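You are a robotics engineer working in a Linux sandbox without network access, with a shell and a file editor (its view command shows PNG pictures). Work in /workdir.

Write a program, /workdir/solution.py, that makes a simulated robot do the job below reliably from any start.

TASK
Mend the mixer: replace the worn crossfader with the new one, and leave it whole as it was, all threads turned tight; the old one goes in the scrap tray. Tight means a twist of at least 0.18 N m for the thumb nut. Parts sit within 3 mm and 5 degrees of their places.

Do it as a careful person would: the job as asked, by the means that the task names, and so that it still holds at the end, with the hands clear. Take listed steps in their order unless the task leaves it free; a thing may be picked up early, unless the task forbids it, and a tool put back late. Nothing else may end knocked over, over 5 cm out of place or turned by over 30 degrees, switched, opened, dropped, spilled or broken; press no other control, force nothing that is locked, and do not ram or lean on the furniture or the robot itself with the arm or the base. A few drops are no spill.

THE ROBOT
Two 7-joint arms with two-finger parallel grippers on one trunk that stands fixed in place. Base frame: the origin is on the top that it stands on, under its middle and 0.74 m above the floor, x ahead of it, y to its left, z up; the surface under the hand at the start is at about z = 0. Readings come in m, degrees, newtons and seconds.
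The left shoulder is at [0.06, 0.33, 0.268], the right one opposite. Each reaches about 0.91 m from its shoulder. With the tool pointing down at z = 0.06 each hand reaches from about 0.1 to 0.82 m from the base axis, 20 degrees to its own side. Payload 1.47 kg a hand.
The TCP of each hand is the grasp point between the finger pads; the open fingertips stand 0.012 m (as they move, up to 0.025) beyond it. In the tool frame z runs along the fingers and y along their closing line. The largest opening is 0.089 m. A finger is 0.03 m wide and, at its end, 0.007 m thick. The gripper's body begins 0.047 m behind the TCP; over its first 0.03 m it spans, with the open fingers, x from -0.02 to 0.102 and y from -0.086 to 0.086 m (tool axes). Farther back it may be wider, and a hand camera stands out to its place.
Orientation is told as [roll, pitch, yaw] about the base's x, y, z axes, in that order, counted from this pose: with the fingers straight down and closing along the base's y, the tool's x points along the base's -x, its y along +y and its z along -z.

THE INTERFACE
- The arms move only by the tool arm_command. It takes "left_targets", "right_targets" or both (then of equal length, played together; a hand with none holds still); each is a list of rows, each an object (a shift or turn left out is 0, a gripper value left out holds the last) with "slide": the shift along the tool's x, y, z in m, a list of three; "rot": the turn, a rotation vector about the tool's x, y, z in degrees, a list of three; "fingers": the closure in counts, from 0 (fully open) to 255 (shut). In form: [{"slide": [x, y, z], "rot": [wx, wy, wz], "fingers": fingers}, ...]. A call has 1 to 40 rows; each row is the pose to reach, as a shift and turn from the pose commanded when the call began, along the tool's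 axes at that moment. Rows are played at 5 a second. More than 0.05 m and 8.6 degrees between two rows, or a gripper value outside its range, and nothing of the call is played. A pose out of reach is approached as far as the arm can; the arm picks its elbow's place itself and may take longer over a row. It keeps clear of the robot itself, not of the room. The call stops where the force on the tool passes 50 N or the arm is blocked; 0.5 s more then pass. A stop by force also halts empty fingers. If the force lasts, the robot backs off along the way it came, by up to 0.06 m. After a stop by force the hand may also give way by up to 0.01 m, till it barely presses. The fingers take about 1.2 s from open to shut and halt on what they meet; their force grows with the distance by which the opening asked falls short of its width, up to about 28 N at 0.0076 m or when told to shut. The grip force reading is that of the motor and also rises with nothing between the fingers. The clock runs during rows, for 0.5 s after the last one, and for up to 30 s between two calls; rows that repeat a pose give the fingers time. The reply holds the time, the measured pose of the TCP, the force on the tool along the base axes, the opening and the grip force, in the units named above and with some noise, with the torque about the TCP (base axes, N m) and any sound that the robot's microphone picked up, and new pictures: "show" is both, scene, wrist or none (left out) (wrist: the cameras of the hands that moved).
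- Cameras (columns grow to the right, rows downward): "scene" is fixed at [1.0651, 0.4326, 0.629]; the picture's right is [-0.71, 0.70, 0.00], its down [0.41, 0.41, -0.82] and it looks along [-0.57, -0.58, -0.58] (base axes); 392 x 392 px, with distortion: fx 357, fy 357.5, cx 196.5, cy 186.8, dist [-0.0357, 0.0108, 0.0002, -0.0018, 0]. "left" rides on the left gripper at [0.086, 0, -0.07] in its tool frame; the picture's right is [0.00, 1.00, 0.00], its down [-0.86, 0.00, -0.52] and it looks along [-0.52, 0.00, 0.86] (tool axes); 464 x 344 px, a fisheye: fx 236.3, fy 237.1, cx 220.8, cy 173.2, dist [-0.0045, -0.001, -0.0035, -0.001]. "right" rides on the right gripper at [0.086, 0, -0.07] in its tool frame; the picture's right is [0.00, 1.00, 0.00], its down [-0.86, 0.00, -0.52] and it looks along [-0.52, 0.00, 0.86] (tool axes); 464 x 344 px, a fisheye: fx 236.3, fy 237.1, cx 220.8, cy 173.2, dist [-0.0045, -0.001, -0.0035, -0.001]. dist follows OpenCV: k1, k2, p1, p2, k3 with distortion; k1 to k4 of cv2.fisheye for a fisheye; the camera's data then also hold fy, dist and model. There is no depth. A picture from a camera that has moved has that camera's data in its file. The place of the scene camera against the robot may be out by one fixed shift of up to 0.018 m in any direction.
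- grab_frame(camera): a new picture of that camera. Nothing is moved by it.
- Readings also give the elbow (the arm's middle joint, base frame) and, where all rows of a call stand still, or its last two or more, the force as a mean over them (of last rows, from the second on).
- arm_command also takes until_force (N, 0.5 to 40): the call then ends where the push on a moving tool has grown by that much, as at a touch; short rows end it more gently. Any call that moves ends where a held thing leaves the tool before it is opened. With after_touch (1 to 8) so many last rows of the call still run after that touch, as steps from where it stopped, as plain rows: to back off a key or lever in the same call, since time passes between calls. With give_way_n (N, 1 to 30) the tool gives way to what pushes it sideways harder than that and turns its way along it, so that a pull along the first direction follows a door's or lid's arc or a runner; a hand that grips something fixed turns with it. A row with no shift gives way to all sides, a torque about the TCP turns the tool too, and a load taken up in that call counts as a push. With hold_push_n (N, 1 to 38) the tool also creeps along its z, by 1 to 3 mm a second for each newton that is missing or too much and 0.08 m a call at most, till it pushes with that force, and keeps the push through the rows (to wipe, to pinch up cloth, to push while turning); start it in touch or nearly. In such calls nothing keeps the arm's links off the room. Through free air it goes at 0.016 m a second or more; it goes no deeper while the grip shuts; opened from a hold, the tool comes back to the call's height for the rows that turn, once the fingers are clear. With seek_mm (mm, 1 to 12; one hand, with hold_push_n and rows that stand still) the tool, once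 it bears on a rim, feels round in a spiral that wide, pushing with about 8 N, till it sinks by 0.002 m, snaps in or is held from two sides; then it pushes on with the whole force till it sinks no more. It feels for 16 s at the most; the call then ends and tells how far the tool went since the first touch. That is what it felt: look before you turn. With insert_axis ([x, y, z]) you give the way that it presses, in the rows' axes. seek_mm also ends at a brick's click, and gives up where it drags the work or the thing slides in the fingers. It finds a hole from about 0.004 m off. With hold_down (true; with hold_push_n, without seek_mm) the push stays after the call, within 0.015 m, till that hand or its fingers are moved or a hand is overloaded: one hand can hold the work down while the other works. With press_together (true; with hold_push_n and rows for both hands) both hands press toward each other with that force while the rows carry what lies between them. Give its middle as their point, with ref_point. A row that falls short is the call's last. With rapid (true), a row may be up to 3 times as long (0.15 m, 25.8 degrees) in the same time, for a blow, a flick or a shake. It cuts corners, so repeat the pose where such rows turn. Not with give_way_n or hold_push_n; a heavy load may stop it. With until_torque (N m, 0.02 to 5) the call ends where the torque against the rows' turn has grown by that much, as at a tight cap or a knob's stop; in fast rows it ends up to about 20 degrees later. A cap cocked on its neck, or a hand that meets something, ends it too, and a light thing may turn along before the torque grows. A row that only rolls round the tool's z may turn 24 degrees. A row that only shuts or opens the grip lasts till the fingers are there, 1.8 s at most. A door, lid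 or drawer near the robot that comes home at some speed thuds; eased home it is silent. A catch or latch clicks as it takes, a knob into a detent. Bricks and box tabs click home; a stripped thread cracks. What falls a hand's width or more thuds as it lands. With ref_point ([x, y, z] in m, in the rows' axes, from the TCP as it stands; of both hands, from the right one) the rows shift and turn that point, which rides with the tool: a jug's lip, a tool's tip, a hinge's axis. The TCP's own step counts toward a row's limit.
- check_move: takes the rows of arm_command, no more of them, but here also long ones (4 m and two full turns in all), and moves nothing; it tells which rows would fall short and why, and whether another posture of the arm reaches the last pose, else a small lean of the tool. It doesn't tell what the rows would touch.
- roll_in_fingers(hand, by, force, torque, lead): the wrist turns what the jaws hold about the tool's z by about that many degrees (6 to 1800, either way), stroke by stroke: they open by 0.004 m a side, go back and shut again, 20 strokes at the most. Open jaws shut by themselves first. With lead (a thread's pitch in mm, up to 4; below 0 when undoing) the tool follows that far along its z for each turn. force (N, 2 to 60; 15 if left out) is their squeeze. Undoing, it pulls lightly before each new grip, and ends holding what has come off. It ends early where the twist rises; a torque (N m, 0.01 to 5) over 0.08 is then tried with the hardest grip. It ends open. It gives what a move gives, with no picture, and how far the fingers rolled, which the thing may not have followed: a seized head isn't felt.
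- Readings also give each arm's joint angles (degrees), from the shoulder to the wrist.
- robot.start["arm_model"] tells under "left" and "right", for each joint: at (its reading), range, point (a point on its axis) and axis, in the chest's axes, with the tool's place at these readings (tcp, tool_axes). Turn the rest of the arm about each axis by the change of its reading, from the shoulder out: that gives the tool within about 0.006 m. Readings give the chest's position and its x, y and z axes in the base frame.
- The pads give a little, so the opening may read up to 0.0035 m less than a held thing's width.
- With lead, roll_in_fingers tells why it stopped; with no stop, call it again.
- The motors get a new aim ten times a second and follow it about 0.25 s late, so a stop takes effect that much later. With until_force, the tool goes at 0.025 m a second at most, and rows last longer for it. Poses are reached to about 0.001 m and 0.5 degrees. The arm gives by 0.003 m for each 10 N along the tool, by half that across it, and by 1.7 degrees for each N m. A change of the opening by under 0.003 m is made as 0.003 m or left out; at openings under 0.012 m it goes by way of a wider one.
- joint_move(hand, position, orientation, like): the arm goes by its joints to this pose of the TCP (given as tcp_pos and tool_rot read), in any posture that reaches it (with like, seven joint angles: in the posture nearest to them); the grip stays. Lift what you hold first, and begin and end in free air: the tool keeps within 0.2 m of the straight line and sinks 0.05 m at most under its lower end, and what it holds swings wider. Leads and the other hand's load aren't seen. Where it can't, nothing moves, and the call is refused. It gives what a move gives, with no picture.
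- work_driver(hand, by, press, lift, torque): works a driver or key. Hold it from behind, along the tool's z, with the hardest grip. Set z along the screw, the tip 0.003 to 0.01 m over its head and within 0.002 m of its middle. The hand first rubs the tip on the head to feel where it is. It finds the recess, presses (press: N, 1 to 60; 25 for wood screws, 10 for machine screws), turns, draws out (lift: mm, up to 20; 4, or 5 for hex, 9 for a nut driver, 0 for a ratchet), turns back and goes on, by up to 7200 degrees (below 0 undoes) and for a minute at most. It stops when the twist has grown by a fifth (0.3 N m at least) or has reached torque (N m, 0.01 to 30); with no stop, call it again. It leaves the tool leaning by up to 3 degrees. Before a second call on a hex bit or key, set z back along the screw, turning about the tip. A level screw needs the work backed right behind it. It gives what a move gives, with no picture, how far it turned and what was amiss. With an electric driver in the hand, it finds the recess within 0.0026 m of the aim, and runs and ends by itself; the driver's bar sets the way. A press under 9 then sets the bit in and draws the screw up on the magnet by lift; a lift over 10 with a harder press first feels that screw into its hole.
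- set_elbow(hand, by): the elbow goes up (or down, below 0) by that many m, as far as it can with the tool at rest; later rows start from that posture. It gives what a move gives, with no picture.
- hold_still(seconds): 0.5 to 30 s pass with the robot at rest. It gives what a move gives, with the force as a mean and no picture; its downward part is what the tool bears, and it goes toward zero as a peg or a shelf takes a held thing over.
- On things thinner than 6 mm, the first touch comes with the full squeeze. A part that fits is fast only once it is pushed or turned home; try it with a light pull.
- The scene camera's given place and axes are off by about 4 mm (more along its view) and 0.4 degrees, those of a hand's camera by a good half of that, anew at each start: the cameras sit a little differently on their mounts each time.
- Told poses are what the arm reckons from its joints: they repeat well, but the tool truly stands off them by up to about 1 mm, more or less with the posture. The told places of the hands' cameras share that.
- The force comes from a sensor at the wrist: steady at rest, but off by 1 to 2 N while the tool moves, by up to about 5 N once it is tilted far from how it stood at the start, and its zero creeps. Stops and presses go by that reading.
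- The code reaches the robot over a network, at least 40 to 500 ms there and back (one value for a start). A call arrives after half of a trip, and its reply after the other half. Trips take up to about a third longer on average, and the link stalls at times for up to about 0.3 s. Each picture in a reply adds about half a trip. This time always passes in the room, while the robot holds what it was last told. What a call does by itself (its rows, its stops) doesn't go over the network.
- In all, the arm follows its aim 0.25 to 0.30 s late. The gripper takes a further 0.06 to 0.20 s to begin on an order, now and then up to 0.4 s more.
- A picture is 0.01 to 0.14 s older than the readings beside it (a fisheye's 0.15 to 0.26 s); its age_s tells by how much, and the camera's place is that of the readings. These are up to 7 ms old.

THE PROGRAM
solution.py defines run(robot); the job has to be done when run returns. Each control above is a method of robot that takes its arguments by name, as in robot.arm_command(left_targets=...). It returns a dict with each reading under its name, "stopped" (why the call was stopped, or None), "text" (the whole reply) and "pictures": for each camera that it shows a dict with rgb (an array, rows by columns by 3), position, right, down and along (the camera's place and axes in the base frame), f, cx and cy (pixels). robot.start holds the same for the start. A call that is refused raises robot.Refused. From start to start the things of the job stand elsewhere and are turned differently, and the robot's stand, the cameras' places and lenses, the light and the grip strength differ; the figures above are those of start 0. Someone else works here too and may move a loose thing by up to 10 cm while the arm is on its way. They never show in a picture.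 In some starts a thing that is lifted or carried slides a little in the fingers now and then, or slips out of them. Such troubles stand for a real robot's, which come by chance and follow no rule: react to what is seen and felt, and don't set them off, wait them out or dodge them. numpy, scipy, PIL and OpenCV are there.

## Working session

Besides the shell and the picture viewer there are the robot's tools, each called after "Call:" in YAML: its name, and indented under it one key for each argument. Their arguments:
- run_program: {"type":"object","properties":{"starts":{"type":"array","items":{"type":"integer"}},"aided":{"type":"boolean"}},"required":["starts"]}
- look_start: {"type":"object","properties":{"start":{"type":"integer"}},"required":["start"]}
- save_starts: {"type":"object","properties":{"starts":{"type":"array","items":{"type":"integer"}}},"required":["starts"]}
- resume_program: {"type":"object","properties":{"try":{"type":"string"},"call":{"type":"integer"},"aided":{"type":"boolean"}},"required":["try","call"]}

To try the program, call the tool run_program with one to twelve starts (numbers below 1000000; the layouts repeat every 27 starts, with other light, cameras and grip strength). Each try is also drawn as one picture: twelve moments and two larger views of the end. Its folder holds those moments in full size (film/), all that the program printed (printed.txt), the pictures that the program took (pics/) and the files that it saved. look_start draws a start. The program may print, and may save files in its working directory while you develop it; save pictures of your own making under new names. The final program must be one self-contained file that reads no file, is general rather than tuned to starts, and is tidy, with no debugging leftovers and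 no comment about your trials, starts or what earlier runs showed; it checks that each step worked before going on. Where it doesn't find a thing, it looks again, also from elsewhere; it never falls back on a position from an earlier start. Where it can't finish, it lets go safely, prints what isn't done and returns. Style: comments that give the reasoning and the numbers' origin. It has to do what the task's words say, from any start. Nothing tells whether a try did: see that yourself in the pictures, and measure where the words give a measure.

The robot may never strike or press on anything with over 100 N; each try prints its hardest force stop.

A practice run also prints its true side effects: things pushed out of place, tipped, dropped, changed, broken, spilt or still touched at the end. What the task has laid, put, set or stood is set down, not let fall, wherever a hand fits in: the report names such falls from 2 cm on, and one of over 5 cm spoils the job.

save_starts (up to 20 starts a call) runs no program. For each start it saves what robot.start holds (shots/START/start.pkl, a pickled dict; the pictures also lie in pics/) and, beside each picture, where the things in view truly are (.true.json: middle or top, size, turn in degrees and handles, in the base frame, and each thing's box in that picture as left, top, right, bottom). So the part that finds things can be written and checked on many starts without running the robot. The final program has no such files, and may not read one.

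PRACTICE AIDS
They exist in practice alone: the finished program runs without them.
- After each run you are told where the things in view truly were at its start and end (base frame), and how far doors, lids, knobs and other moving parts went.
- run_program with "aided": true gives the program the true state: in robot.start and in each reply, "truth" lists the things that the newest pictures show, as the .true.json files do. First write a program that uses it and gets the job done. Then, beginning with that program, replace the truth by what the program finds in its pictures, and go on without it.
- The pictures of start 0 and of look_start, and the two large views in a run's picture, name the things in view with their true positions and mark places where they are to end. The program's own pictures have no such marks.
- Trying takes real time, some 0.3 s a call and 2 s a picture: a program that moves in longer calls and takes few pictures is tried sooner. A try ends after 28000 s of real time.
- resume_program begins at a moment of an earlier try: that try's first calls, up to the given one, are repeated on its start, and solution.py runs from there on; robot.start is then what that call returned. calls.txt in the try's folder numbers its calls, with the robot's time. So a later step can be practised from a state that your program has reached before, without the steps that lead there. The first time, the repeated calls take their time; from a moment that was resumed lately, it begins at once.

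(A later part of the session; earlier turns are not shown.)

```bash
cd /workdir && cat dev/src/f_*.py
```

```text
# ------------------------------------------------------- knowing the scene, moving in it

class Scene:
    """Where everything is, how to look at it, and how to get a hand there."""

    def __init__(self, robot):
        self.robot = robot
        self.arms = {side: Arm(robot, side) for side in SHOULDER}
        self.tints = {name: table_tint(p['rgb']) for name, p in robot.start['pictures'].items()}
        self.caps = [Cap('crossfader cap', 'red', at(*SOCKET, 86.5, 90))]
        self.caps += [Cap('channel fader cap', 'black', at(x, y, 86.5)) for x, y in CHANNELS]
        self.nuts = [Nut('thumb nut', 'brass', at(x, y, DECK + 7.5)) for x, y in STUDS]
        self.plate = Plate('fader plate', 'shade', PLATE_SEAT)
        self.worn = Fader('worn crossfader', 'brown', at(*SOCKET, BOARD + 11))
        self.new = Fader('new crossfader', 'blue', self.worn.seat)
        self.new.fitted = False
        self.parts = [*self.caps, *self.nuts, self.plate, self.worn, self.new]
        self.mixer = self.tray = self.block = self.leaflet = None
        self.overviews, self.ends, self.room = [], {}, STAND + TABLE

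    def other(self, arm):
        return self.arms['right' if arm.side == 'left' else 'left']

    def set_mixer(self, T):
        self.mixer = T
        for part in self.parts:
            if part.fitted:
                part.T = T @ part.seat

    def things(self, *without):
        """What stands about, less the given parts and those in a hand."""
        without += tuple(arm.held for arm in self.arms.values())
        fixed = ((MIXER, self.mixer), (TRAY, self.tray), (BLOCK, self.block), (LEAFLET, self.leaflet))
        loose = [(part.shape, part.T) for part in self.parts if part not in without]
        return union(shape.moved(T) for shape, T in (*fixed, *loose) if T is not None)

    def obstacles(self, *without):
        return self.things(*without) + self.room

    # ---- moving

    def workable(self, arm, grip, T, obstacles, lift=30):
        """Can the hand come along its fingers to a part at T, close on it, and lift it?"""
        T = T @ grip.tool
        return (arm.reaches(T) and arm.reaches(raised(T, lift), slack=7)
                and all(arm.posture(backed(T, back)).shape(width).gap(obstacles) > 0.5
                        for back, width in ((0, grip.opening), (0, grip.width), (25, grip.opening))))

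    def route(self, arm, goal):
        """Rows that take a hand to the goal and keep clear of everything, or None."""
        obstacles, start = self.obstacles() + self.other(arm).shape(), arm.aim
        load = arm.held.shape.moved(inv(arm.grip.tool)) if arm.held else Shape()

        def room(T):
            posture = Posture(arm.side, T)
            if not FOLDED - 10 < posture.stretch < REACH + 10 or posture.room < -15:
                return -99
            return (posture.shape(arm.width) + load.moved(T)).gap(obstacles)

        def spin(T):
            told = Posture(arm.side, T).spin
            return told + 360 * round((arm.last_joint - told) / 360) if T is start else told

        def leg(A, B, step):
            return line(A, B, step, spin(A) - spin(B)) if np.abs(A - B).max() > 0.01 else []

        def way(stops):  # the arm lags, so each corner is held for a row
            legs = [leg(A, B, 28 if arm.held else 42) for A, B in zip(stops, stops[1:])]
            return [T for poses in legs for T in poses + poses[-1:]][:-1]

        def clear(*stops):
            poses = [T for A, B in zip(stops, stops[1:]) for T in leg(A, B, 7)]
            while poses:
                gap = room(poses[-1])  # near its ends a way cannot have more room than they have
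                if gap < min([12] + [there - 3 for end, there in ends if apart(poses[-1], end) < 45]):
                    return False
                del poses[-int(np.clip(gap / 7, 1, 5)):]
            return True

        def over(T, level):  # drawn in towards the shoulder where it would be out of reach
            T = raised(T, level - T[2, 3])
            inward = unit((SHOULDER[arm.side] - T[:3, 3]) * (1, 1, 0))
            return pose(inward * 1.3 * max(Posture(arm.side, T).stretch - REACH - 5, 0)) @ T

        ends = [(T, room(T)) for T in (start, goal)]
        if ends[1][1] < 0:
            return None
        for extra in (0, 20, 45, 80, 130, 190, 260):  # best is up, across and down
            level = max(start[2, 3], goal[2, 3]) + extra
            stops = start, over(start, level), over(goal, level), goal
            if clear(*stops):
                return way(stops)
        # Else branches grow from both ends, backwards and upwards, until two can be joined.
        chance, trees = np.random.default_rng(0), ([[start]], [[goal]])
        for k in range(400):
            tree = trees[k % 2]
            branch = tree[int(len(tree) * chance.random() ** 2)]
            T = (pose(chance.normal((0, 0, 30), 50)) @ backed(branch[-1], chance.uniform(0, 120))
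                 @ turn(chance.normal(0, 8, 3)))
            if Posture(arm.side, T).possible(slack=7) and clear(branch[-1], T):
                tree.append(branch + [T])
                for other in trees[1 - k % 2][:1] + trees[1 - k % 2][-4:]:
                    head, tail = (other, tree[-1]) if k % 2 else (tree[-1], other)
                    if clear(head[-1], tail[-1]):
                        return way(head + tail[::-1])
        return None

    def travel(self, arm, goal, opening=None):
        """Takes a hand to a pose, with the fingers at the narrower of their two openings."""
        if opening is not None and opening < arm.width - 3:
            arm.play([opening])
        path = self.route(arm, goal)
        if path is None and not self.other(arm).held and self.retire(self.other(arm)):
            path = self.route(arm, goal)
        if path is None:
            if not (self.other(arm).held or arm.held):
                arm.unreachable.append(goal)
            raise Trouble(f'no free way for the {arm.side} hand')
        stopped = arm.follow(path)
        if stopped or norm(rotvec(inv(goal) @ arm.T)) > 6:
            if norm(arm.force) < 4:  # it keeps clear of the robot's own body by rules of its own
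                arm.unreachable.append(goal)
            raise Trouble(f'the {arm.side} hand did not get where it was sent')
        if apart(arm.T, goal) > 3:
            arm.move(goal)
        if opening is not None and opening > arm.width + 3:
            arm.play([opening])

    def retire(self, arm, first=True):
        """Takes a hand high up to its own side; tells whether it had to move."""
        rest = pose((340, np.clip(0.8 * self.ends[arm.side], -500, 500), 380)) @ tool_axes(180)
        if arm.pressing:
            arm.pressing = False
            arm.move(raised(arm.T, 25), 8)
        if apart(arm.T, rest) < 10:
            return False
        path = self.route(arm, rest)
        if path is None and first and self.retire(self.other(arm), False):
            path = self.route(arm, rest)
        if path is None or arm.follow(path):
            raise Trouble(f'the {arm.side} hand cannot draw back')
        return True

    def use(self, arm):
        """Gives one hand the table to itself."""
        if not (self.other(arm).pressing or self.other(arm).held):
            self.retire(self.other(arm))
        if arm.pressing:
            self.retire(arm)
        return arm

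    # ---- looking

    def view(self, camera, picture=None):
        picture = picture or self.robot.grab_frame(camera=camera)['pictures'][camera]
        mount = self.arms[camera].mount if camera in self.arms else np.eye(4)
        return View(picture, mount, self.tints[camera], union(a.shape() for a in self.arms.values()))

    def look(self, arm, point, distance, like=None, slant=0):
        """Takes a picture of a point, the tool turned as much like `like` as it can.

        Shiny faces glare when seen from straight above; slant keeps the camera off that line.
        """
        like = arm.aim if like is None else like
        width = arm.width if arm.held or arm.width > 30 else 36  # shut fingers hide the middle
        obstacles, options = self.obstacles(), []
        for axes in [pose(axes=like[:3, :3])] + [
                tool_axes(yaw, tilt) for yaw in range(0, 360, 15) for tilt in (0, 15, 30, 45)]:
            sights = [(abs(down - 24) + abs(side) / 2, turn((side, -down, 0))[:3, 2])
                      for down in (8, 16, 24, 32) for side in (0, 22, -22)]
            sights = sorted((sight for sight in sights if slant <= angle(apply(axes, sight[1]), -Z) < 40),
                            key=lambda sight: sight[0])
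            for (cost, sight), more in product(sights[:3], (0, 40, 90)):
                T = pose(point - apply(axes, CAMERA + (distance + more) * sight)) @ axes
                options.append((cost + norm(rotvec(inv(like) @ T)) + more, T))
        options = [(cost + arm.posture(T).effort() / 3, T) for cost, T in options if arm.reaches(T)]
        for _, T in sorted(options, key=lambda option: option[0]):
            if arm.posture(T).shape(width).gap(obstacles) > 20:
                self.travel(arm, T, None if arm.held else width)
                return self.view(arm.side)
        raise Trouble(f'the {arm.side} hand cannot get a view')

    def nearest(self, point):
        return min(self.arms.values(), key=lambda arm: norm(point[:2] - SHOULDER[arm.side][:2]))

    def overview(self, x=430, y=380):
        """Pictures of the whole table: from each hand, high over its side, and the fixed camera."""
        views = []
        for arm in self.arms.values():
            sign = np.sign(SHOULDER[arm.side][1])
            if not arm.held:
                self.travel(arm, pose((x, sign * y, 380)) @ tool_axes(180 - sign * 10, 22), OPEN)
                views.append(self.view(arm.side))
        return views + [self.view('scene')]

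    def survey(self):
        """Finds all that stands on the table, to a centimetre or so."""
        views = [self.view(name, picture) for name, picture in self.robot.start['pictures'].items()]
        self.find_ends(views)
        for arm in self.arms.values():  # nothing on the table is taller than the leaflet
            _, y, z = arm.aim[:3, 3]
            arm.move(raised(arm.aim, max(380 - z, 0)), 40)
            arm.move(pose(Y * (np.clip(y, -420, 420) - y)) @ arm.aim, 40)
            arm.lift_elbow()
        for x, y in ((430, 380), (300, 220), (520, 150)):
            views += self.overview(x, y)
            self.overviews = views
            if self.find_things(views):
                first = self.nearest(apply(self.mixer, (*SOCKET, 0)))
                self.calibrate(first)
                return self.calibrate(self.other(first))
        raise GiveUp('the mixer, the tray and the new crossfader were not all to be seen')

    def find_ends(self, views):
        """Finds the table's ends. 70 mm beyond each is a wall, evenly shaded, or another table."""
        self.room = STAND + TABLE
        for side, shoulder in SHOULDER.items():
            sign = np.sign(shoulder[1])
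            ys = sign * np.arange(460, 1000, 10)
            votes = plan_view(views, ['table'], np.arange(150, 650, 20), ys, 0, Shape())['table']
            self.ends[side] = end = ys[np.cumsum(votes.sum(0)).argmax()]
            beyond = np.array(list(product(range(0, 900, 30), [end + 70 * sign], range(0, 300, 20))))
            shades = np.concatenate([view.read('shade', beyond)[view.sees(beyond)] for view in views])
            varied = len(shades) > 20 and np.ptp(np.percentile(shades, (10, 90))) > 0.6
            self.room += box((-1000, 2000), (end + 50 * sign, 2000 * sign), (0, 250 if varied else 2000),
                             spacing=3000)

    def find_things(self, views):
        def best(pattern, step, yaws, least):
            score, T = sweep(views, pattern, (450, 0), 600, step, yaws, things=known, count=1)[0]
            return T if score > least else None

        known = Shape()
        self.leaflet = best(LEAFLET_PATTERN, 10, np.arange(0, 360, 4), 0)
        mixer = best(CLOSED_PATTERN, 8, np.arange(0, 360, 5), 0.7)
        if mixer is None:
            return False
        self.set_mixer(mixer)
        known = MIXER.moved(mixer) + LEAFLET.moved(self.leaflet)
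        self.tray = best(TRAY_PATTERN, 6, np.arange(0, 180, 6), 0.8)
        self.block = best(BLOCK_PATTERN, 6, np.arange(0, 180, 10), 0.8)
        new = best(self.new.pattern(), 6, np.arange(0, 180, 15), 0.5)
        if new is not None:
            self.new.T = self.new.lying(*new[:3, 3], yaw_of(new), self.new.rests[0])
        return self.tray is not None and new is not None

    def fit_mixer(self, views, T, **options):
        outline = (lambda view, T: CLOSED_EDGES) if self.plate.fitted else open_edges
        on_it = MIXER + union(part.shape.moved(part.seat) for part in self.parts if part.fitted)
        return fit(views, outline, T, things=on_it.moved, **options)

    def find_mixer(self, views, radius, **options):
        """Searches about the mixer's last place; gives its pose and the camera's correction."""
        pattern = CLOSED_PATTERN if self.plate.fitted else OPEN_PATTERN
        yaws = yaw_of(self.mixer) + np.arange(-radius, radius + 1, 6) / 3
        for _, T in sweep(views, pattern, self.mixer[:3, 3], radius, 4, yaws, count=2):
            T, share, count, mount = self.fit_mixer(views, T, radii=(12, 8, 6, 4, 2.5, 2, 2), **options)
            if share > 0.5 and count > 40:
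                return T, mount
        return None, None

    def calibrate(self, arm):
        """Learns how the camera sits on this hand, from the mixer seen from several sides."""
        middle = apply(self.mixer, (0, -45, DECK))
        facing = 180 + np.degrees(np.arctan2(*(middle - SHOULDER[arm.side])[1::-1]))
        views = [self.look(self.use(arm), middle, 215, tool_axes(facing + yaw))
                 for yaw in (75, 0, -75)]
        T, mount = self.find_mixer(views, 120, mount=True)
        if T is None:
            raise Trouble('the mixer is not to be made out')
        if self.other(arm).calibrated and apart(T, self.mixer) < 6:
            # The nearer hand has had the better look; both are to agree on the mixer's place.
            T, _, _, mount = self.fit_mixer(views, self.mixer, mount=True, spread=(0.1, 0.1, 0, 0, 0, 0.1))
        arm.mount, arm.calibrated = arm.mount @ mount, True
        self.set_mixer(T)
        self.overviews += views

    def mixer_in_sight(self, arm):
        """Fits the mixer to what the hand sees from where it is; tells whether that worked."""
        T, share, count, _ = self.fit_mixer([self.view(arm.side)], self.mixer,
                                            spread=(2, 2, 0, 0, 0, 0.7), radii=(6, 4, 2.5, 2))
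        if (share > 0.5 and count > 25) or (share > 0.35 and count > 55):  # glare hides some edges
            self.set_mixer(T)
            return True
        return False

    def locate_mixer(self, arm, like=None):
        for distance in (200, 300):
            view = self.look(self.use(arm), apply(self.mixer, (0, -55, DECK)), distance, like)
            T, share, count, _ = self.fit_mixer([view], self.mixer)
            if share < 0.5 or count < 50:
                T, _ = self.find_mixer([view], 130)
            if T is not None:
                return self.set_mixer(T)
        raise Trouble('the mixer is not to be made out')

    def locate_tray(self, arm):
        for distance in (250, 380):
            view = self.look(arm, self.tray[:3, 3], distance)
            score, T = sweep([view], TRAY_PATTERN, self.tray[:3, 3], 140, 3, np.arange(0, 180, 4),
                             things=MIXER.moved(self.mixer), count=1)[0]
            if score > 0.3:
                self.tray = T
            if score > 0.65:
                return
        raise Trouble('the scrap tray is not to be made out')

    def floor_at(self, point):
        """The height of what a loose part would lie on there."""
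        def within(T, length, width):
            return T is not None and np.all(np.abs(apply(inv(T), point)[:2]) < (length / 2, width / 2))

        if within(self.mixer, 200, 270):
            return DECK if self.plate.fitted or apply(inv(self.mixer), point)[1] > 11 else BOARD
        return TRAY_FLOOR if within(self.tray, 150, 110) else 14 if within(self.block, 100, 50) else 0

    def candidates(self, part, views, centre, radius):
        """Where the views show something of the part's colour and size, best first."""
        others = [p.T for p in self.parts if p is not part and p.T is not None and p.colour == part.colour]
        if part.colour == 'brass':
            others += [self.mixer @ nut.seat for nut in self.nuts if not self.plate.fitted]
        yaws = np.arange(0, 360 if part is self.plate else 180, 8) if part.large else [0]
        found = []
        for floor in {0, DECK, DECK if self.plate.fitted else BOARD}:
            hiding = LEAFLET.moved(self.leaflet) + (Shape() if floor else MIXER.moved(self.mixer))
            for score, T in sweep(views, part.pattern(), centre, radius, max(2, radius / 100), yaws,
                                  floor, hiding, count=5):
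                level = self.floor_at(T[:3, 3])
                if (score > 0.25 and abs(level - floor) < 15
                        and all(norm((T - other)[:2, 3]) > 14 for other in others)):
                    found.append((score, raised(T, level - floor)))
        return [T for _, T in sorted(found, key=lambda item: -item[0])]

    def recognise(self, part, views, starts, spread=(6, 6, 0, 0, 0, 25), radii=(9, 6, 4, 2.5, 2.5)):
        """Fits the part from each starting pose; gives the best as (score, pose)."""
        things, results = self.things(part), [(0, None)]
        for start in starts:
            T, share, count, _ = fit(views, part.outline, start, part.colour, spread,
                                     lambda T: things, radii, within=1.4)
            marks = [part.marks(view, T) for view in views]
            if count > 12:  # where it was left is a little likelier than anywhere else
                results.append((share + max(marks, key=abs) + 0.08 * (start is part.T), T))
        return max(results, key=lambda result: result[0])

    def recognise_level(self, part, views, place):
        yaws = (0, 180) if part.large else (0, 45, 90, 135)
        starts = [part.lying(*T[:3, 3], yaw_of(T) + yaw, rest)
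                  for T in self.candidates(part, views, place, 60)[:2] for rest in part.rests for yaw in yaws]
        return self.recognise(part, views, starts + [part.T] * part.settled)

    def recognise_leaning(self, part, views, place):
        """For a part that has fallen on or against something; two views tell its height."""
        found = [sweep(views, part.pattern(), place, 80, 4, np.arange(0, 180, 8), floor, count=1)[0]
                 for floor in range(0, 101, 10)]
        T = max(found, key=lambda item: item[0])[1]
        leans = np.vstack([(0, 0), circle(0, 0, 20, 4), circle(0, 0, 40, 8)])
        starts = [T @ turn((*lean, 0)) @ part.lying(0, 0, 0, yaw, rest)
                  for lean, rest, yaw in product(leans, part.rests, (0, 180))]
        return self.recognise(part, views, starts, (12,) * 6, (24, 16, 12, 9, 6, 4, 2.5, 2.5))

    def find(self, part, arm, like=None):
        """Looks closely where the part was last; if it is not there, farther and farther about."""
        def search(place, slant):
            views = [self.look(self.use(arm), place, part.distance, like, slant)]
            score, T = self.recognise(part, views, [part.T] * part.settled)
            if score < part.sure:
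                score, T = self.recognise_level(part, views, place)
                if score < 0.4 and not part.large:
                    return False
                # One view tells neither how high it lies nor surely which way round.
                place = T[:3, 3] if score > 0.4 else place
                aside = 100 if arm.posture(arm.aim).spin > 0 else -100
                views.append(self.look(arm, place, part.distance, turn(Z, aside) @ arm.aim, slant))
                score, T = self.recognise_level(part, views, place)
            if score < part.sure and part.large:
                better, leaning = self.recognise_leaning(part, views, place)
                score, T = (better, leaning) if better > score + 0.15 else (score, T)
            if score > part.enough:
                part.T, part.settled = T, True
            return score > part.enough

        last = part.T[:3, 3]
        if search(last, 21):
            return
        for wide in (False, True):
            views = self.overview() if wide else [self.look(arm, last, 330, like, 21)]
            for T in self.candidates(part, views, (450, 0) if wide else last, 600 if wide else 200)[:3]:
                arm = self.nearest(T[:3, 3])
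                if search(T[:3, 3] + 10 * Z, 21 if wide else 28):
                    return
        raise Trouble(f'the {part.name} is not to be found')

    def check_hold(self, arm):
        """Sees whether the plate has slid in the fingers: along them, across, or by turning."""
        part, view = arm.held, self.view(arm.side)
        view.T = inv(arm.T) @ view.T
        view.screen = gripper_shape(round(arm.width))
        T, share, count, _ = fit([view], part.outline, inv(arm.grip.tool), part.colour, (3, 0.5, 3, 0.3, 4, 0.5))
        if share > 0.6 and count > 20:
            arm.grip.tool = inv(T)
            part.T = arm.T @ T
```

```bash
cd /workdir && sed -n 1,330p dev/src/g_*.py
```

```text
# --------------------------------------------------------------------------- the job

TIGHT = 0.26  # the 0.18 asked for, with room for the sensor's noise and zero
BRACE = 25  # on the mixer's middle, this keeps it down against a pull of as much
FIRM = 30  # to click a part home or draw it off; at about 35 N it would slide in the fingers


def sweep_yaws(start, end, step):
    """A row may roll far only if it does nothing else, so the yaws begin at the start."""
    return np.linspace(start, end, int(abs(end - start) / step) + 2)


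class Job(Scene):

    def __init__(self, robot):
        super().__init__(robot)
        self.plate_place = None

    def holder(self, part):
        return next((arm for arm in self.arms.values() if arm.held is part), None)

    def over_seat(self, part):
        return bool(part.T[2, 2] > 0.9 and norm((part.T - self.mixer @ part.seat)[:2, 3]) < 6)

    def mark_fitted(self, part):
        part.fitted, part.T = True, self.mixer @ part.seat

    # ---- choosing

    def choices(self, part, T, usable=None, arms=None):
        """The hands and grips that can take the part at T, the easiest first."""
        obstacles, options = self.obstacles(part), []
        for arm, grip in product(arms or self.arms.values(), part.grips(T)):
            if arm.reaches(T @ grip.tool):
                posture = arm.posture(T @ grip.tool)
                options.append((posture.effort() + posture.stretch / 40, arm, grip))
        for _, arm, grip in sorted(options, key=lambda option: option[0]):
            if (self.workable(arm, grip, T, obstacles)
                    and (usable is None or usable(arm, grip))):
                yield arm, grip

    def first_workable(self, arm, grip, part, poses, lift=30):
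        obstacles = self.obstacles(part)
        return next((T for T in poses if self.workable(arm, grip.plan, T, obstacles, lift)), None)

    def seat_for(self, arm, grip, part):
        """The part's pose on the mixer that this grip can reach, or None."""
        if (part.seat @ grip.tool)[2, 2] > -0.8:
            return None
        seats = [self.mixer @ part.seat @ turn(Z, yaw) for yaw in part.yaws]
        return self.first_workable(arm, grip, part, seats)

    def tray_spot(self, arm, grip):
        """A pose of the worn fader in the tray that this grip can reach, or None."""
        poses = [self.tray @ self.worn.lying(x, y, TRAY_FLOOR, yaw, turn(X, lean))
                 for x, y in ((0, 0), (15, 0), (-15, 0), (0, 18), (0, -18))
                 for lean in (90, 270, 0, 15, -15) for yaw in (0, 180)]
        return self.first_workable(arm, grip, self.worn, poses, lift=45)

    def stroke(self, arm, grip, nut):
        """The widest range of the nut's yaw that this grip can turn it through."""
        obstacles, seat = self.obstacles(nut), self.mixer @ nut.seat
        free = [self.workable(arm, grip.plan, seat @ turn(Z, yaw), obstacles, lift=20)
                for yaw in range(0, 360, 10)]
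        runs = [(next((n for n in range(36) if not free[(i + n) % 36]), 28), i) for i in range(36)]
        length, first = max(runs)
        return 10 * first, 10 * (first + min(length, 28) - 1)

    def nut_grip(self, nut):
        """The hand and tilt that turn a nut fastest. Only an upright tool can simply roll."""
        seat, options = self.mixer @ nut.seat, []
        for arm in self.arms.values():
            for tilt in TILTS:
                grip = nut.grip(np.eye(4), 0, tilt)
                low, high = self.stroke(arm, grip, nut)
                if high - low >= 60:  # a new grip takes some 4 s
                    seconds = 4 / (high - low) + 0.4 / (ROW_TURN if tilt else ROW_ROLL)
                    stretch = arm.posture(seat @ turn(Z, (low + high) / 2) @ grip.tool).stretch
                    options.append((seconds + abs(stretch - 400) / 1e5 + abs(tilt) / 2000, arm, grip))
                    if high - low > 200:
                        break
        if not options:
            raise GiveUp('no hand can turn a thumb nut')
        return min(options, key=lambda option: option[0])[1:]

    def free_cells(self, part):
        """Cells of the table, and the room that each has to its edge and to other things."""
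        xs, ys = np.arange(60, 900, 10), np.arange(-700, 700, 10)
        things = self.things(part)
        if part is not self.plate and self.plate.fitted and self.plate_place is not None:
            things += self.plate.shape.moved(self.plate_place)
        table = plan_view(self.overviews, ['table'], xs, ys, 0, self.things())['table'] > 0
        inland = 10 * cv2.distanceTransform(np.pad(table, 1).astype(np.uint8), cv2.DIST_L2, 5)[1:-1, 1:-1]
        cells = np.array(list(product(xs, ys, [10])), float)
        # Tall things have to stand farther off, for the hand.
        room = np.minimum.reduce([inland.ravel(), things.depth(cells), (things + STAND).depth(cells + 60 * Z) - 25])
        return cells, room

    def parking(self, arm, grip, part, T, accept=None, swung=None):
        """A free place on the table, as near as may be, for a part that is held as at T.

        It is to lie the same way up as now, if the grip allows, or with the axes swung.
        """
        def fall(rest):  # a steeply tilted finger reaches lower than the part
            hand = gripper_shape(round(grip.width)).moved(part.lying(0, 0, 0, 0, rest) @ grip.tool)
            return max(1.5 - hand.bottom(), 0)

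        rests = sorted(part.rests, key=lambda rest: -rest[2, :3] @ T[2, :3])
        rest = min(rests, key=lambda rest: fall(rest) > 12) if swung is None else swung
        cells, room = self.free_cells(part)
        obstacles, helper, height = self.obstacles(part), self.other(arm), fall(rest)
        robot = STAND + helper.shape() if helper.pressing else STAND
        room = np.minimum(room, robot.depth(cells + 60 * Z) - 25)
        need = 90 if part is self.plate else part.half[0] + 32
        away = norm(cells[:, :2] - SHOULDER[arm.side][:2], axis=1)
        cost = norm(cells[:, :2] - T[:2, 3], axis=1) + 3 * np.maximum(away - 630, 0) - np.minimum(room - need, 20)
        nearest = np.minimum(*(norm(cells[:, :2] - s[:2], axis=1) for s in SHOULDER.values()))
        order = [i for i in np.argsort(cost) if room[i] > need and nearest[i] > 230 and away[i] < 690]
        tight = KDTree(cells[room < 15, :2])
        for i, by in product(order[:600:2] + order[600::9], sorted(range(-180, 180, 15), key=abs)):
            spot = part.lying(*cells[i, :2], height, yaw_of(T @ inv(rest)) + by, rest)
            if part is self.plate and tight.query(apply(spot, PLATE_EDGES[::4, :3])[:, :2])[0].min() < 7:
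                continue
            if (arm.reaches(spot @ grip.tool, slack=-12 if swung is None else -2)
                    and arm.posture(spot @ grip.tool).shape(grip.opening).gap(robot) > 20
                    and self.workable(arm, grip, spot, obstacles, lift=90)
                    and (accept is None or accept(spot))):
                return spot
        return None

    def meeting(self, giver, grip, part, usable):
        """Where in the air the other hand can take a fader over: (its pose, the new grip), or None."""
        taker, obstacles = self.other(giver), self.obstacles(part)
        held = gripper_shape(round(grip.opening)).moved(grip.tool)
        takes = [take for rest in part.rests for take in part.grips(rest)
                 if take.width in (18, 76) and take.width != grip.width
                 and min(gripper_shape(round(take.opening)).moved(backed(take.tool, back)).gap(held)
                         for back in (0, 30)) > 3]
        takes = sorted((take for take in takes if usable(taker, take)), key=lambda take: abs(take.tilt))[:3]
        for take, z in product(takes, (90, 130, 180, 240, 320)):
            hands, options = ((giver, grip), (taker, take)), []
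            for yaw, roll in product(range(0, 360, 15), (45, -45, 32, -32, 58, -58)):
                axes = turn(Z, yaw) @ turn(X, roll)
                ways = [(axes @ g.tool)[:3, 2] for g in (grip, take)]
                # The hands point down and towards each other.
                if max(way[2] for way in ways) > -0.4 or ways[0][1] * SHOULDER[giver.side][1] > -60:
                    continue
                for x, y in product(range(250, 700, 70), range(-280, 281, 70)):
                    T = pose((x, y, z)) @ axes
                    if all(arm.reaches(T @ g.tool, slack=-12) for arm, g in hands):
                        effort = sum(arm.posture(T @ g.tool).effort() for arm, g in hands)
                        options.append((effort + self.floor_at(T[:3, 3]), T))
            for _, T in sorted(options, key=lambda option: option[0]):
                sides = [[arm.posture(backed(T @ g.tool, back)) for back in (0, 70)] for arm, g in hands]
                if (all(p.possible() and p.shape(OPEN).gap(obstacles) > 18 for side in sides for p in side)
                        and all(a.shape(grip.opening).gap(b.shape(take.opening)) > (3 if k == 0 else 16)
                                for k, (a, b) in enumerate(product(*sides)))):
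                    return T, take
        return None

    # ---- taking and putting

    def grasp(self, arm, grip, part, T=None):
        """Closes the fingers on a part that stands at T."""
        T = part.T if T is None else T
        goal = T @ grip.tool
        self.approach(arm, grip, part, T)
        if arm.move(goal, 5, until_force=6) and apart(arm.T, goal) < 2.5:
            arm.move(backed(arm.T, 1))  # the tips met what the part stands on
        if apart(arm.T, goal) < 4:
            arm.tare()
            arm.play([SHUT])
        if not -3.5 < arm.width - grip.width < 2.5:
            part.fitted, part.settled = False, True  # so that it is looked for
            raise Trouble(f'the fingers did not close on the {part.name}')
        # The fingers centre it and set it straight; along them it lies where it was seen.
        missed = (inv(goal) @ arm.T)[:3, 3] * (1, 0, 1)
        return Grip(grip.tool @ pose(missed), grip.width, grip.tilt, grip)

    def approach(self, arm, grip, part, T):
        goal = backed(T @ grip.tool, 34)
        if apart(arm.aim, goal) > 6:
            self.travel(arm, goal, grip.opening)
        if part.fitted:
            arm.settle(goal)

    def take(self, arm, grip, part):
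        arm.held, arm.grip = part, grip
        part.fitted = part.settled = False

    def fetch(self, part, usable=None):
        """Picks up a loose part with a usable grip, first moving it to where there is one."""
        def righting(arm, grip):
            return grip.tilt == TILTS[-1] and grip.swung(90)[2, 2] > part.T[2, 2] + 0.5

        def wanted(T):
            return next(self.choices(part, T, righting if part.toppled else usable), None)

        def choose():
            good = wanted(part.T)
            return good, good or next(self.choices(part, part.T), None)

        for _ in range(8):
            arm, grip = choose()[1] or (self.nearest(part.T[:3, 3]), None)
            self.find(part, arm, grip and part.T @ grip.tool)
            if self.over_seat(part):
                self.mark_fitted(part)
                raise Trouble(f'the {part.name} is on its seat, and may be fast there')
            good, some = choose()
            if not some:
                raise Trouble(f'no hand can get at the {part.name}')
            if some[0] is not arm:
                continue
            self.take(arm, self.grasp(self.use(arm), some[1], part), part)
            arm.move(raised(arm.aim, 25), 10)
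            if not good:
                self.park(arm, wanted)
            elif part.toppled:
                self.tip_over(arm)
            else:
                return arm
        raise Trouble(f'the {part.name} cannot be brought into a usable grip')

    def set_down(self, arm, T, height=25):
        part = arm.held
        self.travel(arm, raised(T @ arm.grip.tool, height))
        met = arm.lower(T @ arm.grip.tool, 10, 3.5)
        if met is None or met > 10:
            raise Trouble(f'the {part.name} does not come to rest where it should')
        part.T, part.settled = pose((part.T - T)[:3, 3] * (1, 1, 0)) @ T, True
        arm.let_go()

    def park(self, arm, accept=None):
        """Puts the held part on the table, if possible in a pose that accept agrees to."""
        spot = self.parking(arm, arm.grip, arm.held, arm.held.T, accept)
        if spot is None:
            self.retire(self.other(arm))
            spot = self.parking(arm, arm.grip, arm.held, arm.held.T)
        if spot is None:
            raise GiveUp(f'there is no room for the {arm.held.name}')
        self.set_down(arm, spot)

    def tip_over(self, arm):
        """Sets the held part down swung so far that it tips on to its next face."""
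        part = arm.held
        for by in (84, 74, 64):
            spot = self.parking(arm, arm.grip, part, part.T, swung=arm.grip.swung(by))
            if spot is not None:
                self.set_down(arm, spot)
                return self.let_fall(part)
        self.park(arm)

    def let_fall(self, part):
        """Guesses where a part comes to lie that is neither held nor at rest."""
        place, rest = part.T[:3, 3], part.rest_of(part.T)
        part.T, part.settled = part.lying(*place[:2], self.floor_at(place), yaw_of(part.T @ inv(rest)), rest), False

    def hand_over(self, giver, usable):
        part, taker = giver.held, self.other(giver)
        plan = self.meeting(giver, giver.grip.plan, part, usable)
        if plan is None:
            self.park(giver)
            raise Trouble(f'the hands cannot meet with the {part.name}')
        T, take = plan
        self.use(giver)
        self.travel(giver, T @ giver.grip.tool)
        giver.settle(T @ giver.grip.tool)
        self.travel(taker, backed(T @ take.tool, 70), take.opening)
        grip = self.grasp(taker, take, part)
        giver.held = giver.grip = None
        self.take(taker, grip, part)
        giver.play([min(giver.width + 14, OPEN)])
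        giver.move(backed(giver.aim, 70))
        taker.play([taker.aim])
        self.retire(giver)
        return taker

    def braces(self, helper, part):
        """Tool poses that press a shut hand on the mixer against a pull on the part, best first."""
        spots = [(x, y, PANEL) for x in (-85, -28, 0, 28, 85) for y in (25, 55, 85, 120)]
        if self.plate.fitted:
            spots += [(x, y, DECK) for x in (-85, 85) for y in (-55, -10)] + [(x, -120, DECK) for x in (-40, 40)]
        sides, options = [(100, X), (100, -X), (135, Y), (135, -Y)], []
        for spot in spots:
            # The push that keeps a mixer of 20 N from tipping over any side under a pull of 25 N.
            push = max((25 * (d - part.seat[:3, 3] @ n) - 20 * d) / (d - spot @ n) for d, n in sides)
            point = apply(self.mixer, spot)
            facing = np.degrees(np.arctan2(*(SHOULDER[helper.side] - point)[1::-1]))
            for lean, side, roll in product((20, 35, 50, 65), range(-60, 61, 20), (0, 90, 270)):
                axes = turn(Z, facing + side) @ turn(Y, lean) @ turn(Z, roll) @ DOWN
                corner = Z * (np.abs(axes[2, :2]) @ (15, 7))  # the tips touch with a corner
                T = backed(pose(point + corner) @ axes, tip_length(0))
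                if push < 45 and helper.reaches(T):
                    options.append((helper.posture(T).effort() + 3 * push, T))
        obstacles = self.obstacles()
        return [T for _, T in sorted(options, key=lambda option: option[0])
                if helper.posture(raised(T, 5)).shape(0).gap(obstacles) > 4
                and helper.reaches(raised(T, 30), slack=7)]

    def plan_pull(self, part):
        """The hand and grip for a pull, and the other hand's brace: the mixer is too light for it."""
        choices, braces = list(islice(self.choices(part, part.T), 16)), {}
        if not choices:
            raise GiveUp(f'no hand can get at the {part.name}')
        for arm, grip in choices if part is not self.plate else ():
            helper, goal = self.other(arm), part.T @ grip.tool
            busy = union(arm.posture(T).shape(grip.opening)
                         for T in (goal, backed(goal, 34), raised(goal, 45)))
            if helper not in braces:
                braces[helper] = [(T, helper.posture(T).shape(0)) for T in self.braces(helper, part)]
            clear = [T for T, body in braces[helper] if body.gap(busy) > 14]
            if clear:
                kept = [T for T in clear if helper.pressing and apart(T, helper.T) < 8]
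                return arm, grip, (kept or clear)[0]
        return *choices[0], None

    def hold_down(self, helper, T):
        """Presses by position: the arm then acts as a spring and pushes back as hard as needed."""
        self.travel(helper, raised(T, 30), SHUT)
        helper.pressing = True
        met = helper.lower(T, 8, 4)
        if met is None or abs(met) > 7:
            raise Trouble('the mixer is not under the helping hand')
        helper.bear(BRACE)

    # ---- taking apart

    def pull_off(self, part):
```

```bash
cd /workdir && sed -n 331,700p dev/src/g_*.py; cat dev/harness.py dev/x2.py dev/x4.py
```

```text
        """Draws a cap, the plate or the worn fader straight up from its seat."""
        arm, grip, brace = self.plan_pull(part)
        helper = self.other(arm)
        if brace is None or not helper.pressing or apart(brace, helper.T) > 8:
            self.retire(helper)
            self.locate_mixer(arm, part.T @ grip.tool)
            arm, grip, brace = self.plan_pull(part)
            helper = self.other(arm)
        for _ in range(2):  # where one hand bars the other's way, they come in the other order
            if brace is not None and not helper.pressing:
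                self.hold_down(helper, brace)
            self.approach(self.use(arm), grip, part, part.T)
        if brace is not None and not helper.pressing:
            raise Trouble("the hands are in each other's way")
        if not self.mixer_in_sight(arm):
            raise Trouble('the mixer is not where it was')
        self.take(arm, self.grasp(arm, grip, part), part)
        start = arm.T
        arm.bear(-FIRM)
        if arm.load[2] < -6:
            arm.move(start, 3)
            arm.let_go()
            self.mark_fitted(part)
            raise Trouble(f'the {part.name} does not come off')
        arm.aim = arm.T
        arm.move(raised(start, 42), 10)
        return arm

    def turn_nut(self, arm, grip, nut, start, end, step=ROW_ROLL, **options):
        """Turns the nut from one yaw towards another along its thread; gives the yaw reached."""
        yaws = sweep_yaws(start, end, min(step, ROW_TURN) if grip.tilt else step)
        if arm.play([nut.tool_at(grip, yaw, yaw - start) for yaw in yaws], **options):
            middle = (start + end) / 2
            end = middle + yaw_of(inv(nut.T @ turn(Z, middle)) @ arm.T @ inv(grip.tool))
        nut.undone += end - start
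        return end

    def regrip(self, arm, grip, nut, start, end):
        yaws = sweep_yaws(start, end, ROW_TURN if grip.tilt else ROW_ROLL)
        stopped = arm.play([grip.opening] + [nut.tool_at(grip, yaw) for yaw in yaws] + [SHUT])
        if stopped or abs(arm.width - grip.width) > 3:
            raise Trouble('the nut is no longer between the fingers')
        if norm(arm.load[:2]) > 6:  # the hand gives way to the stud, or it would drag the mixer
            before = arm.aim
            arm.bear(0)
            nut.T = pose((arm.aim - before)[:3, 3]) @ nut.T

    def grasp_nut(self, nut, undoing):
        """Takes hold of a nut on its stud at one end of the stroke; gives hand, grip and stroke."""
        arm, grip = self.nut_grip(nut)
        self.retire(self.other(arm))
        self.locate_mixer(arm, nut.tool_at(grip, self.stroke(arm, grip, nut)[0 if undoing else 1]))
        low, high = self.stroke(arm, grip, nut)
        self.grasp(arm, grip, nut, nut.tool_at(grip, low if undoing else high) @ inv(grip.tool))
        return arm, grip, low, high

    def unscrew(self, nut):
        arm, grip, low, high = self.grasp_nut(nut, undoing=True)
        while nut.undone < 2 * nut.thread:
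            yaw = self.turn_nut(arm, grip, nut, low, high)
            if nut.undone > nut.thread - 100 and not arm.tug():
                if not arm.move(raised(nut.tool_at(grip, yaw), 14), 3, until_force=6):
                    self.take(arm, grip, nut)
                    arm.move(raised(arm.aim, 18), 10)
                    return arm
            self.regrip(arm, grip, nut, yaw, low)
        raise GiveUp('a thumb nut does not come off')

    def free(self, part):
        """Gets a part into a hand from wherever it is."""
        if part.fitted:
            return self.unscrew(part) if part in self.nuts else self.pull_off(part)
        return self.holder(part) or self.fetch(part)

    def put_aside(self, part):
        if self.plate_place is None:  # the largest part chooses first
            arm, grip = next(self.choices(self.plate, self.plate.T), (None, None))
            self.plate_place = arm and self.parking(arm, grip, self.plate, self.plate.T)
            if self.plate_place is None:
                raise GiveUp('the plate cannot be reached, or there is no room for it')
        self.park(self.free(part))

    def scrap(self, worn):
        def usable(arm, grip):
            return self.tray_spot(arm, grip) is not None

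        if self.holder(worn):  # it would not go as it was held
            self.park(self.holder(worn))
        arm = self.free(worn)
        if self.other(arm).pressing:
            self.retire(self.other(arm))
        if not usable(arm, arm.grip):
            arm = self.hand_over(arm, usable)
        self.locate_tray(arm)
        spot = self.tray_spot(arm, arm.grip)
        if spot is None:
            raise Trouble('the tray is out of reach')
        self.set_down(arm, spot, 45)

    # ---- putting together

    def offer(self, arm, seat):
        """Brings the held part over a seat on the mixer and lowers it to a touch; gives its goal."""
        part = arm.held
        for looked in (False, True):
            self.travel(arm, raised(self.mixer @ seat @ arm.grip.tool, part.entry + 14))
            if part is self.plate or looked or self.mixer_in_sight(arm):
                break
            self.locate_mixer(arm)
        if part is self.plate:
            self.check_hold(arm)
        goal = self.mixer @ seat @ arm.grip.tool
        arm.settle(raised(goal, part.entry + 5))
        arm.lower(goal, 3, 5 if part is self.plate else 3.5)
        return goal

    def push_on(self, part):
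        """Fits a cap, the new fader or the plate."""
        def usable(arm, grip):
            return self.seat_for(arm, grip, part) is not None

        def passable(arm, grip):
            return usable(arm, grip) or (grip.width == 76 and self.meeting(arm, grip, part, usable))

        def home():  # the plate has no catch, but sinks to its level only over both studs
            return arm.T[2, 3] - goal[2, 3] < 2 if part is self.plate else 'snap' in arm.heard

        if part.fitted or self.holder(part):  # the last try went wrong: begin afresh
            self.park(self.free(part))
        if part is self.plate:  # once in the hand, it hides the mixer
            self.locate_mixer(self.nearest(self.mixer[:3, 3]))
        arm = self.fetch(part, passable if part is self.new else usable)
        if not usable(arm, arm.grip):
            arm = self.hand_over(arm, usable)
        seat = self.seat_for(arm, arm.grip, part)
        if seat is None:
            raise Trouble(f'the seat of the {part.name} is out of reach')
        goal = self.offer(arm, inv(self.mixer) @ seat)
        for force in (FIRM, FIRM + 8):
            if not home():
                arm.seek(10 if part is self.plate else force)
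            if not home() and part is not self.plate:  # the search may end before the catch takes
                arm.bear(force)
                arm.bear(0)
        if not (home() or arm.tug()):
            raise Trouble(f'the {part.name} does not go home')
        arm.let_go()
        self.mark_fitted(part)

    def start_nut(self, nut):
        """Sets a nut on its stud and turns it till the thread holds; gives hand, grip and stroke."""
        arm, best = self.nut_grip(nut)
        self.fetch(nut, lambda a, grip: a is arm and grip.tilt == best.tilt)
        grip, (low, high) = arm.grip, self.stroke(arm, arm.grip, nut)
        for _ in range(3):
            goal = raised(self.offer(arm, nut.seat @ turn(Z, high)), nut.thread * nut.climb)
            if arm.T[2, 3] - goal[2, 3] > 1.4:  # it stands on the stud's tip, 2.7 mm above the thread
                arm.seek(5)
            if abs(arm.T[2, 3] - goal[2, 3]) < 2:
                # The stud has centred the nut, so its axis is now known by touch. The first turn
                # bears down a little, or the joints' play may lift it off again.
                arm.held = None
                nut.T, nut.undone = pose((arm.T - goal)[:3, 3] - 1.8 * Z) @ self.mixer @ nut.seat, nut.thread
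                self.turn_nut(arm, grip, nut, high, low)
                nut.T = raised(nut.T, 1.5)
                arm.move(nut.tool_at(grip, low))
                if arm.tug():
                    nut.fitted, arm.grip = True, None
                    self.regrip(arm, grip, nut, low, high)
                    return arm, grip, low, high
                self.take(arm, grip, nut)
            arm.move(raised(arm.aim, 15), 5)
        raise Trouble('the nut does not take on its stud')

    def screw_on(self, nut):
        if self.holder(nut):  # it would not go on as it was held
            self.park(self.holder(nut))
        arm, grip, low, high = self.grasp_nut(nut, undoing=False) if nut.fitted else self.start_nut(nut)
        yaw, twists = high, []  # the twist after each small step since the nut met resistance
        # The fingers may slip over the nut's corners before the twist is full; then less will do.
        while max(twists, default=0) < (TIGHT if len(twists) < 12 else 0.21):
            if nut.undone < -nut.thread / 2:
                raise Trouble('the nut does not tighten')
            if yaw - low < 10:
                self.regrip(arm, grip, nut, yaw, high)
                yaw = high
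            if twists and max(twists[-5:]) > 0.08:  # it now grows by 0.012 N m a degree
                yaw = self.turn_nut(arm, grip, nut, yaw, yaw - 4)
                twists.append(arm.twist(nut.T[:3, 3]))
            else:
                step = ROW_TURN if nut.undone - (yaw - low) < 200 else ROW_ROLL
                yaw = self.turn_nut(arm, grip, nut, yaw, low, step, until_torque=0.1)
                twists = [0.1] if yaw > low or abs(arm.twist(nut.T[:3, 3])) > 0.06 else []
        arm.let_go()
        if nut.undone > nut.thread / 3:
            self.put_aside(nut)
            raise Trouble('the nut jammed high on its thread')
        nut.undone = 0
        self.mark_fitted(nut)

    # ---- the whole

    def recover(self):
        """Brings both hands into free air after trouble."""
        for arm in self.arms.values():
            part = arm.held
            if part and arm.width < arm.grip.width - 5:
                arm.held = None
                if self.over_seat(part):
                    part.T, part.settled = self.mixer @ part.seat, True
                else:
                    self.let_fall(part)
            if arm.pressing:
                self.retire(arm)
            elif arm.held:
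                arm.move(raised(arm.aim, 30), 8)
            elif arm.T[2, 3] < 300:
                arm.let_go()

    def attempt(self, step, *arguments):
        """Does a step, up to five times. However it fails, the hands are freed first."""
        for tries_left in reversed(range(5)):
            try:
                return step(*arguments)
            except (Trouble, GiveUp, self.robot.Refused) as trouble:
                for _ in range(2):
                    with suppress(Trouble, self.robot.Refused):
                        self.recover()
                        break
                if isinstance(trouble, GiveUp) or not tries_left:
                    raise GiveUp(trouble) from None
                print('Trying again:', trouble)

    def steps(self):
        return ([(f'take off a {part.name}', self.put_aside, part) for part in (*self.caps, *self.nuts)]
                + [('take off the plate', self.put_aside, self.plate),
                   ('put the worn crossfader in the tray', self.scrap, self.worn),
                   ('fit the new crossfader', self.push_on, self.new),
                   ('put the plate back', self.push_on, self.plate)]
                + [('tighten a thumb nut', self.screw_on, nut) for nut in self.nuts]
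                + [(f'put a {cap.name} back', self.push_on, cap) for cap in self.caps[::-1]])

    def finish(self):
        """Sets down whatever is still held and draws both hands back."""
        for arm in sorted(self.arms.values(), key=lambda arm: not arm.held):
            try:
                if arm.held:
                    self.attempt(lambda: arm.held and self.park(arm))
                self.attempt(self.retire, arm)
            except GiveUp as reason:
                print(f'The {arm.side} hand is not clear: {reason}.')


def run(robot):
    job = Job(robot)
    steps = job.steps()
    try:
        job.attempt(job.survey)
        while steps:
            job.attempt(*steps[0][1:])
            steps.pop(0)
        print('The crossfader is replaced.')
    except GiveUp as reason:
        print(f'Stopped: {reason}. Not done:', '; '.join(name for name, *_ in steps))
    finally:
        job.finish()


# ======================================================================== dev harness
import pickle as _pk, time as _time, traceback as _tb
_LOG = open('log.txt', 'a', buffering=1); _T = [0.0]; _TRUTH = {}; _VIEWS = []
def P(*a): _LOG.write(' '.join(map(str, (f'{_T[0]:4.0f}', *a))) + '\n')
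def _f(v, n=1): return '(' + ' '.join(f'{x:.{n}f}' for x in np.ravel(v)) + ')'
def _p(T): return 'None' if T is None else _f(T[:3, 3]) + f' yaw {yaw_of(T):.1f} up {_f(T[2, :3], 2)}'
def _truth(names=None):
    for t in _TRUTH.get('last') or []:
        if names is None or any(n in t['name'] for n in names):
            P('      TRUE', t['name'], _f(np.multiply(t.get('centre', t.get('top')), 1000), 0), t['yaw'], t.get('tilt'))
class _Proxy:
    def __init__(s, r): s._r = r; s.start = r.start; s.Refused = r.Refused; _TRUTH['last'] = r.start.get('truth'); s.n = 0
    def __getattr__(s, name):
        fn = getattr(s._r, name)
        def call(**kw):
            s.n += 1
            try: o = fn(**kw)
            except s.Refused as e: P('REFUSED', name, e); raise
            _T[0] = o.get('time', _T[0])
            if o.get('truth'): _TRUTH['last'] = o['truth']
            if name == 'grab_frame': P(f'    #{s.n} picture', kw['camera']); return o
            h = kw.get('hand') or ('left' if 'left_targets' in kw else 'right')
            opts = {k: (v if not isinstance(v, list) else '') for k, v in kw.items() if not k.endswith('targets') and k != 'hand'}
            ex = [(k, v) for k, v in o.items() if k not in ('stopped', 'text', 'time', 'truth', 'pictures', 'taken', 'arm_model') and not k.startswith(('left', 'right', 'chest', 'stopped'))]
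            st = (o['stopped'] or '').replace('the force on the tool changed by as much as was asked', 'TOUCH').replace('stopped in ', '').replace(f' ({h} hand)', '')
            if h + '_tcp_pos' in o:
                P(f'    #{s.n}', h[0], name if name != 'arm_command' else f'{len(kw[h + "_targets"])}r', _f(np.multiply(o[h + '_tcp_pos'], 1000)), _f(o[h + '_tool_rot'], 0), 'F' + _f(o[h + '_wrist_force']),
                  'Tz %.2f' % o[h + '_ft_torque'][2], 'w%.1f' % (1000 * o[h + '_gripper_width']), 'j7 %.0f' % o[h + '_joint angles'][6], opts or '', st[:110], ex or '')
            else: P(name, o['text'])
            return o
        return call
def _show(x):
    if isinstance(x, Arm): return x.side
    if isinstance(x, Part): return x.name
    if isinstance(x, np.ndarray): return _p(x) if x.shape == (4, 4) else _f(x)
    if isinstance(x, Grip): return f'grip(w{x.width:.0f} {_f(x.tool[:3, 3])} z{_f(x.tool[:3, 2], 2)})'
    if isinstance(x, (list, tuple)): return '[' + ', '.join(map(_show, x[:5])) + ']'
    if isinstance(x, float): return f'{x:.2f}'
    if isinstance(x, View): return f'view{getattr(x, "n", "")}'
    return str(x)[:40] if isinstance(x, (int, str, bool, type(None), np.generic)) else type(x).__name__
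def _trace(cls, name, after=None, enter=True):
    fn = getattr(cls, name, None)
    if fn is None: return
    def wrapped(self, *a, **k):
        if enter: P('>', name, *map(_show, a))
        try: r = fn(self, *a, **k)
        except Exception as e: P('!', name, type(e).__name__, e); raise
        if after: after(self, a, r)
        return r
    setattr(cls, name, wrapped)
_view0 = Scene.view
def _view(self, camera, picture=None):
    v = _view0(self, camera, picture); v.n = len(_VIEWS)
    _VIEWS.append(dict(cam=camera, t=_T[0], T=v.T.copy(), mount=self.arms[camera].mount if camera in self.arms else np.eye(4), rgb=v.rgb, tint=v.tint, focal=v.focal, centre=v.centre, dist=v.dist, fisheye=v.fisheye,
                       screen=(v.screen.frames, v.screen.halves, v.screen.pads), truth=_TRUTH.get('last'), mixer=self.mixer, tray=self.tray, block=self.block, leaflet=self.leaflet, parts=[(p.T, p.fitted) for p in self.parts],
                       tools={s: (a.T, a.width, a.held and self.parts.index(a.held), a.grip and a.grip.tool) for s, a in self.arms.items()}))
    _pk.dump(_VIEWS[-1], open('views.pkl', 'ab')); P('      view', v.n, camera)
    return v
Scene.view = _view
_sweep0 = sweep
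def sweep(*a, **k):
    r = _sweep0(*a, **k); P('      sweep', a[1][0][0], *[f'{s:.2f} {_f(T[:3, 3], 0)} {yaw_of(T):.0f};' for s, T in r[:2]]); return r
_trace(Scene, 'fit_mixer', lambda s, a, r: (P('      mixer', _p(r[0])[:-20], f'share {r[1]:.2f} n {r[2]}', _f(r[3][:3, 3]) + _f(rotvec(r[3]), 2) if r[3][0, 3] else ''), _truth(['mixer'])), enter=False)
for _n in ('survey', 'calibrate', 'locate_mixer', 'overview'): _trace(Scene, _n)
_trace(Scene, 'find_things', lambda s, a, r: _truth(['new', 'tray', 'block', 'leaflet', 'mixer']))
for _n in ('put_aside','scrap','push_on','screw_on','pull_off','unscrew','hold_down','fetch','park','hand_over','offer','start_nut','grasp_nut','recover','find','locate_tray','set_down','finish'): _trace(Job, _n)
_trace(Job, 'grasp', lambda s, a, r: P('      grasped', _show(r)))
_trace(Job, 'recognise', lambda s, a, r: (P('      recognise', a[0].name, len(a[2]), 'starts', f'{r[0]:.2f}', _p(r[1])), _truth([a[0].name])), enter=False)
_trace(Job, 'check_hold', lambda s, a, r: P('      hold', _show(a[0].grip)))
_run = run
def print(*a): P('PRINT', *a); __import__('builtins').print(f'{_T[0]:.0f}', *a)
def run(robot):
    t0 = _time.time()
    try: _run(_Proxy(robot))
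    except Exception: P(_tb.format_exc()); print(_tb.format_exc()[-300:])
    P('END real', _time.time() - t0, 'cpu', _time.process_time())


# ---- fault injection: lets the held part fall somewhere along a carry
_travel0 = Scene.travel
_DROPS = {'n': 0, 'rng': None}
def _travel(self, arm, goal, opening=None):
    if _DROPS['rng'] is None:
        _DROPS['rng'] = np.random.default_rng(int(abs(self.robot.start['left_tcp_pos'][0]) * 1e4))
    rng = _DROPS['rng']
    if arm.held and _DROPS['n'] < 3 and apart(arm.aim, goal) > 60 and rng.random() < (0.06 if arm.held is self.plate else 0.2):
        path = self.route(arm, goal)
        if path:
            _DROPS['n'] += 1
            arm.play(path[:rng.integers(1, len(path))])
            print('INJECT drop', arm.held.name, arm.held.T[:3, 3].round())
            arm.play([min(arm.grip.width + 12, OPEN)]); arm.play([arm.aim] * 2); arm.play([SHUT])
    return _travel0(self, arm, goal, opening)
Scene.travel = _travel
```

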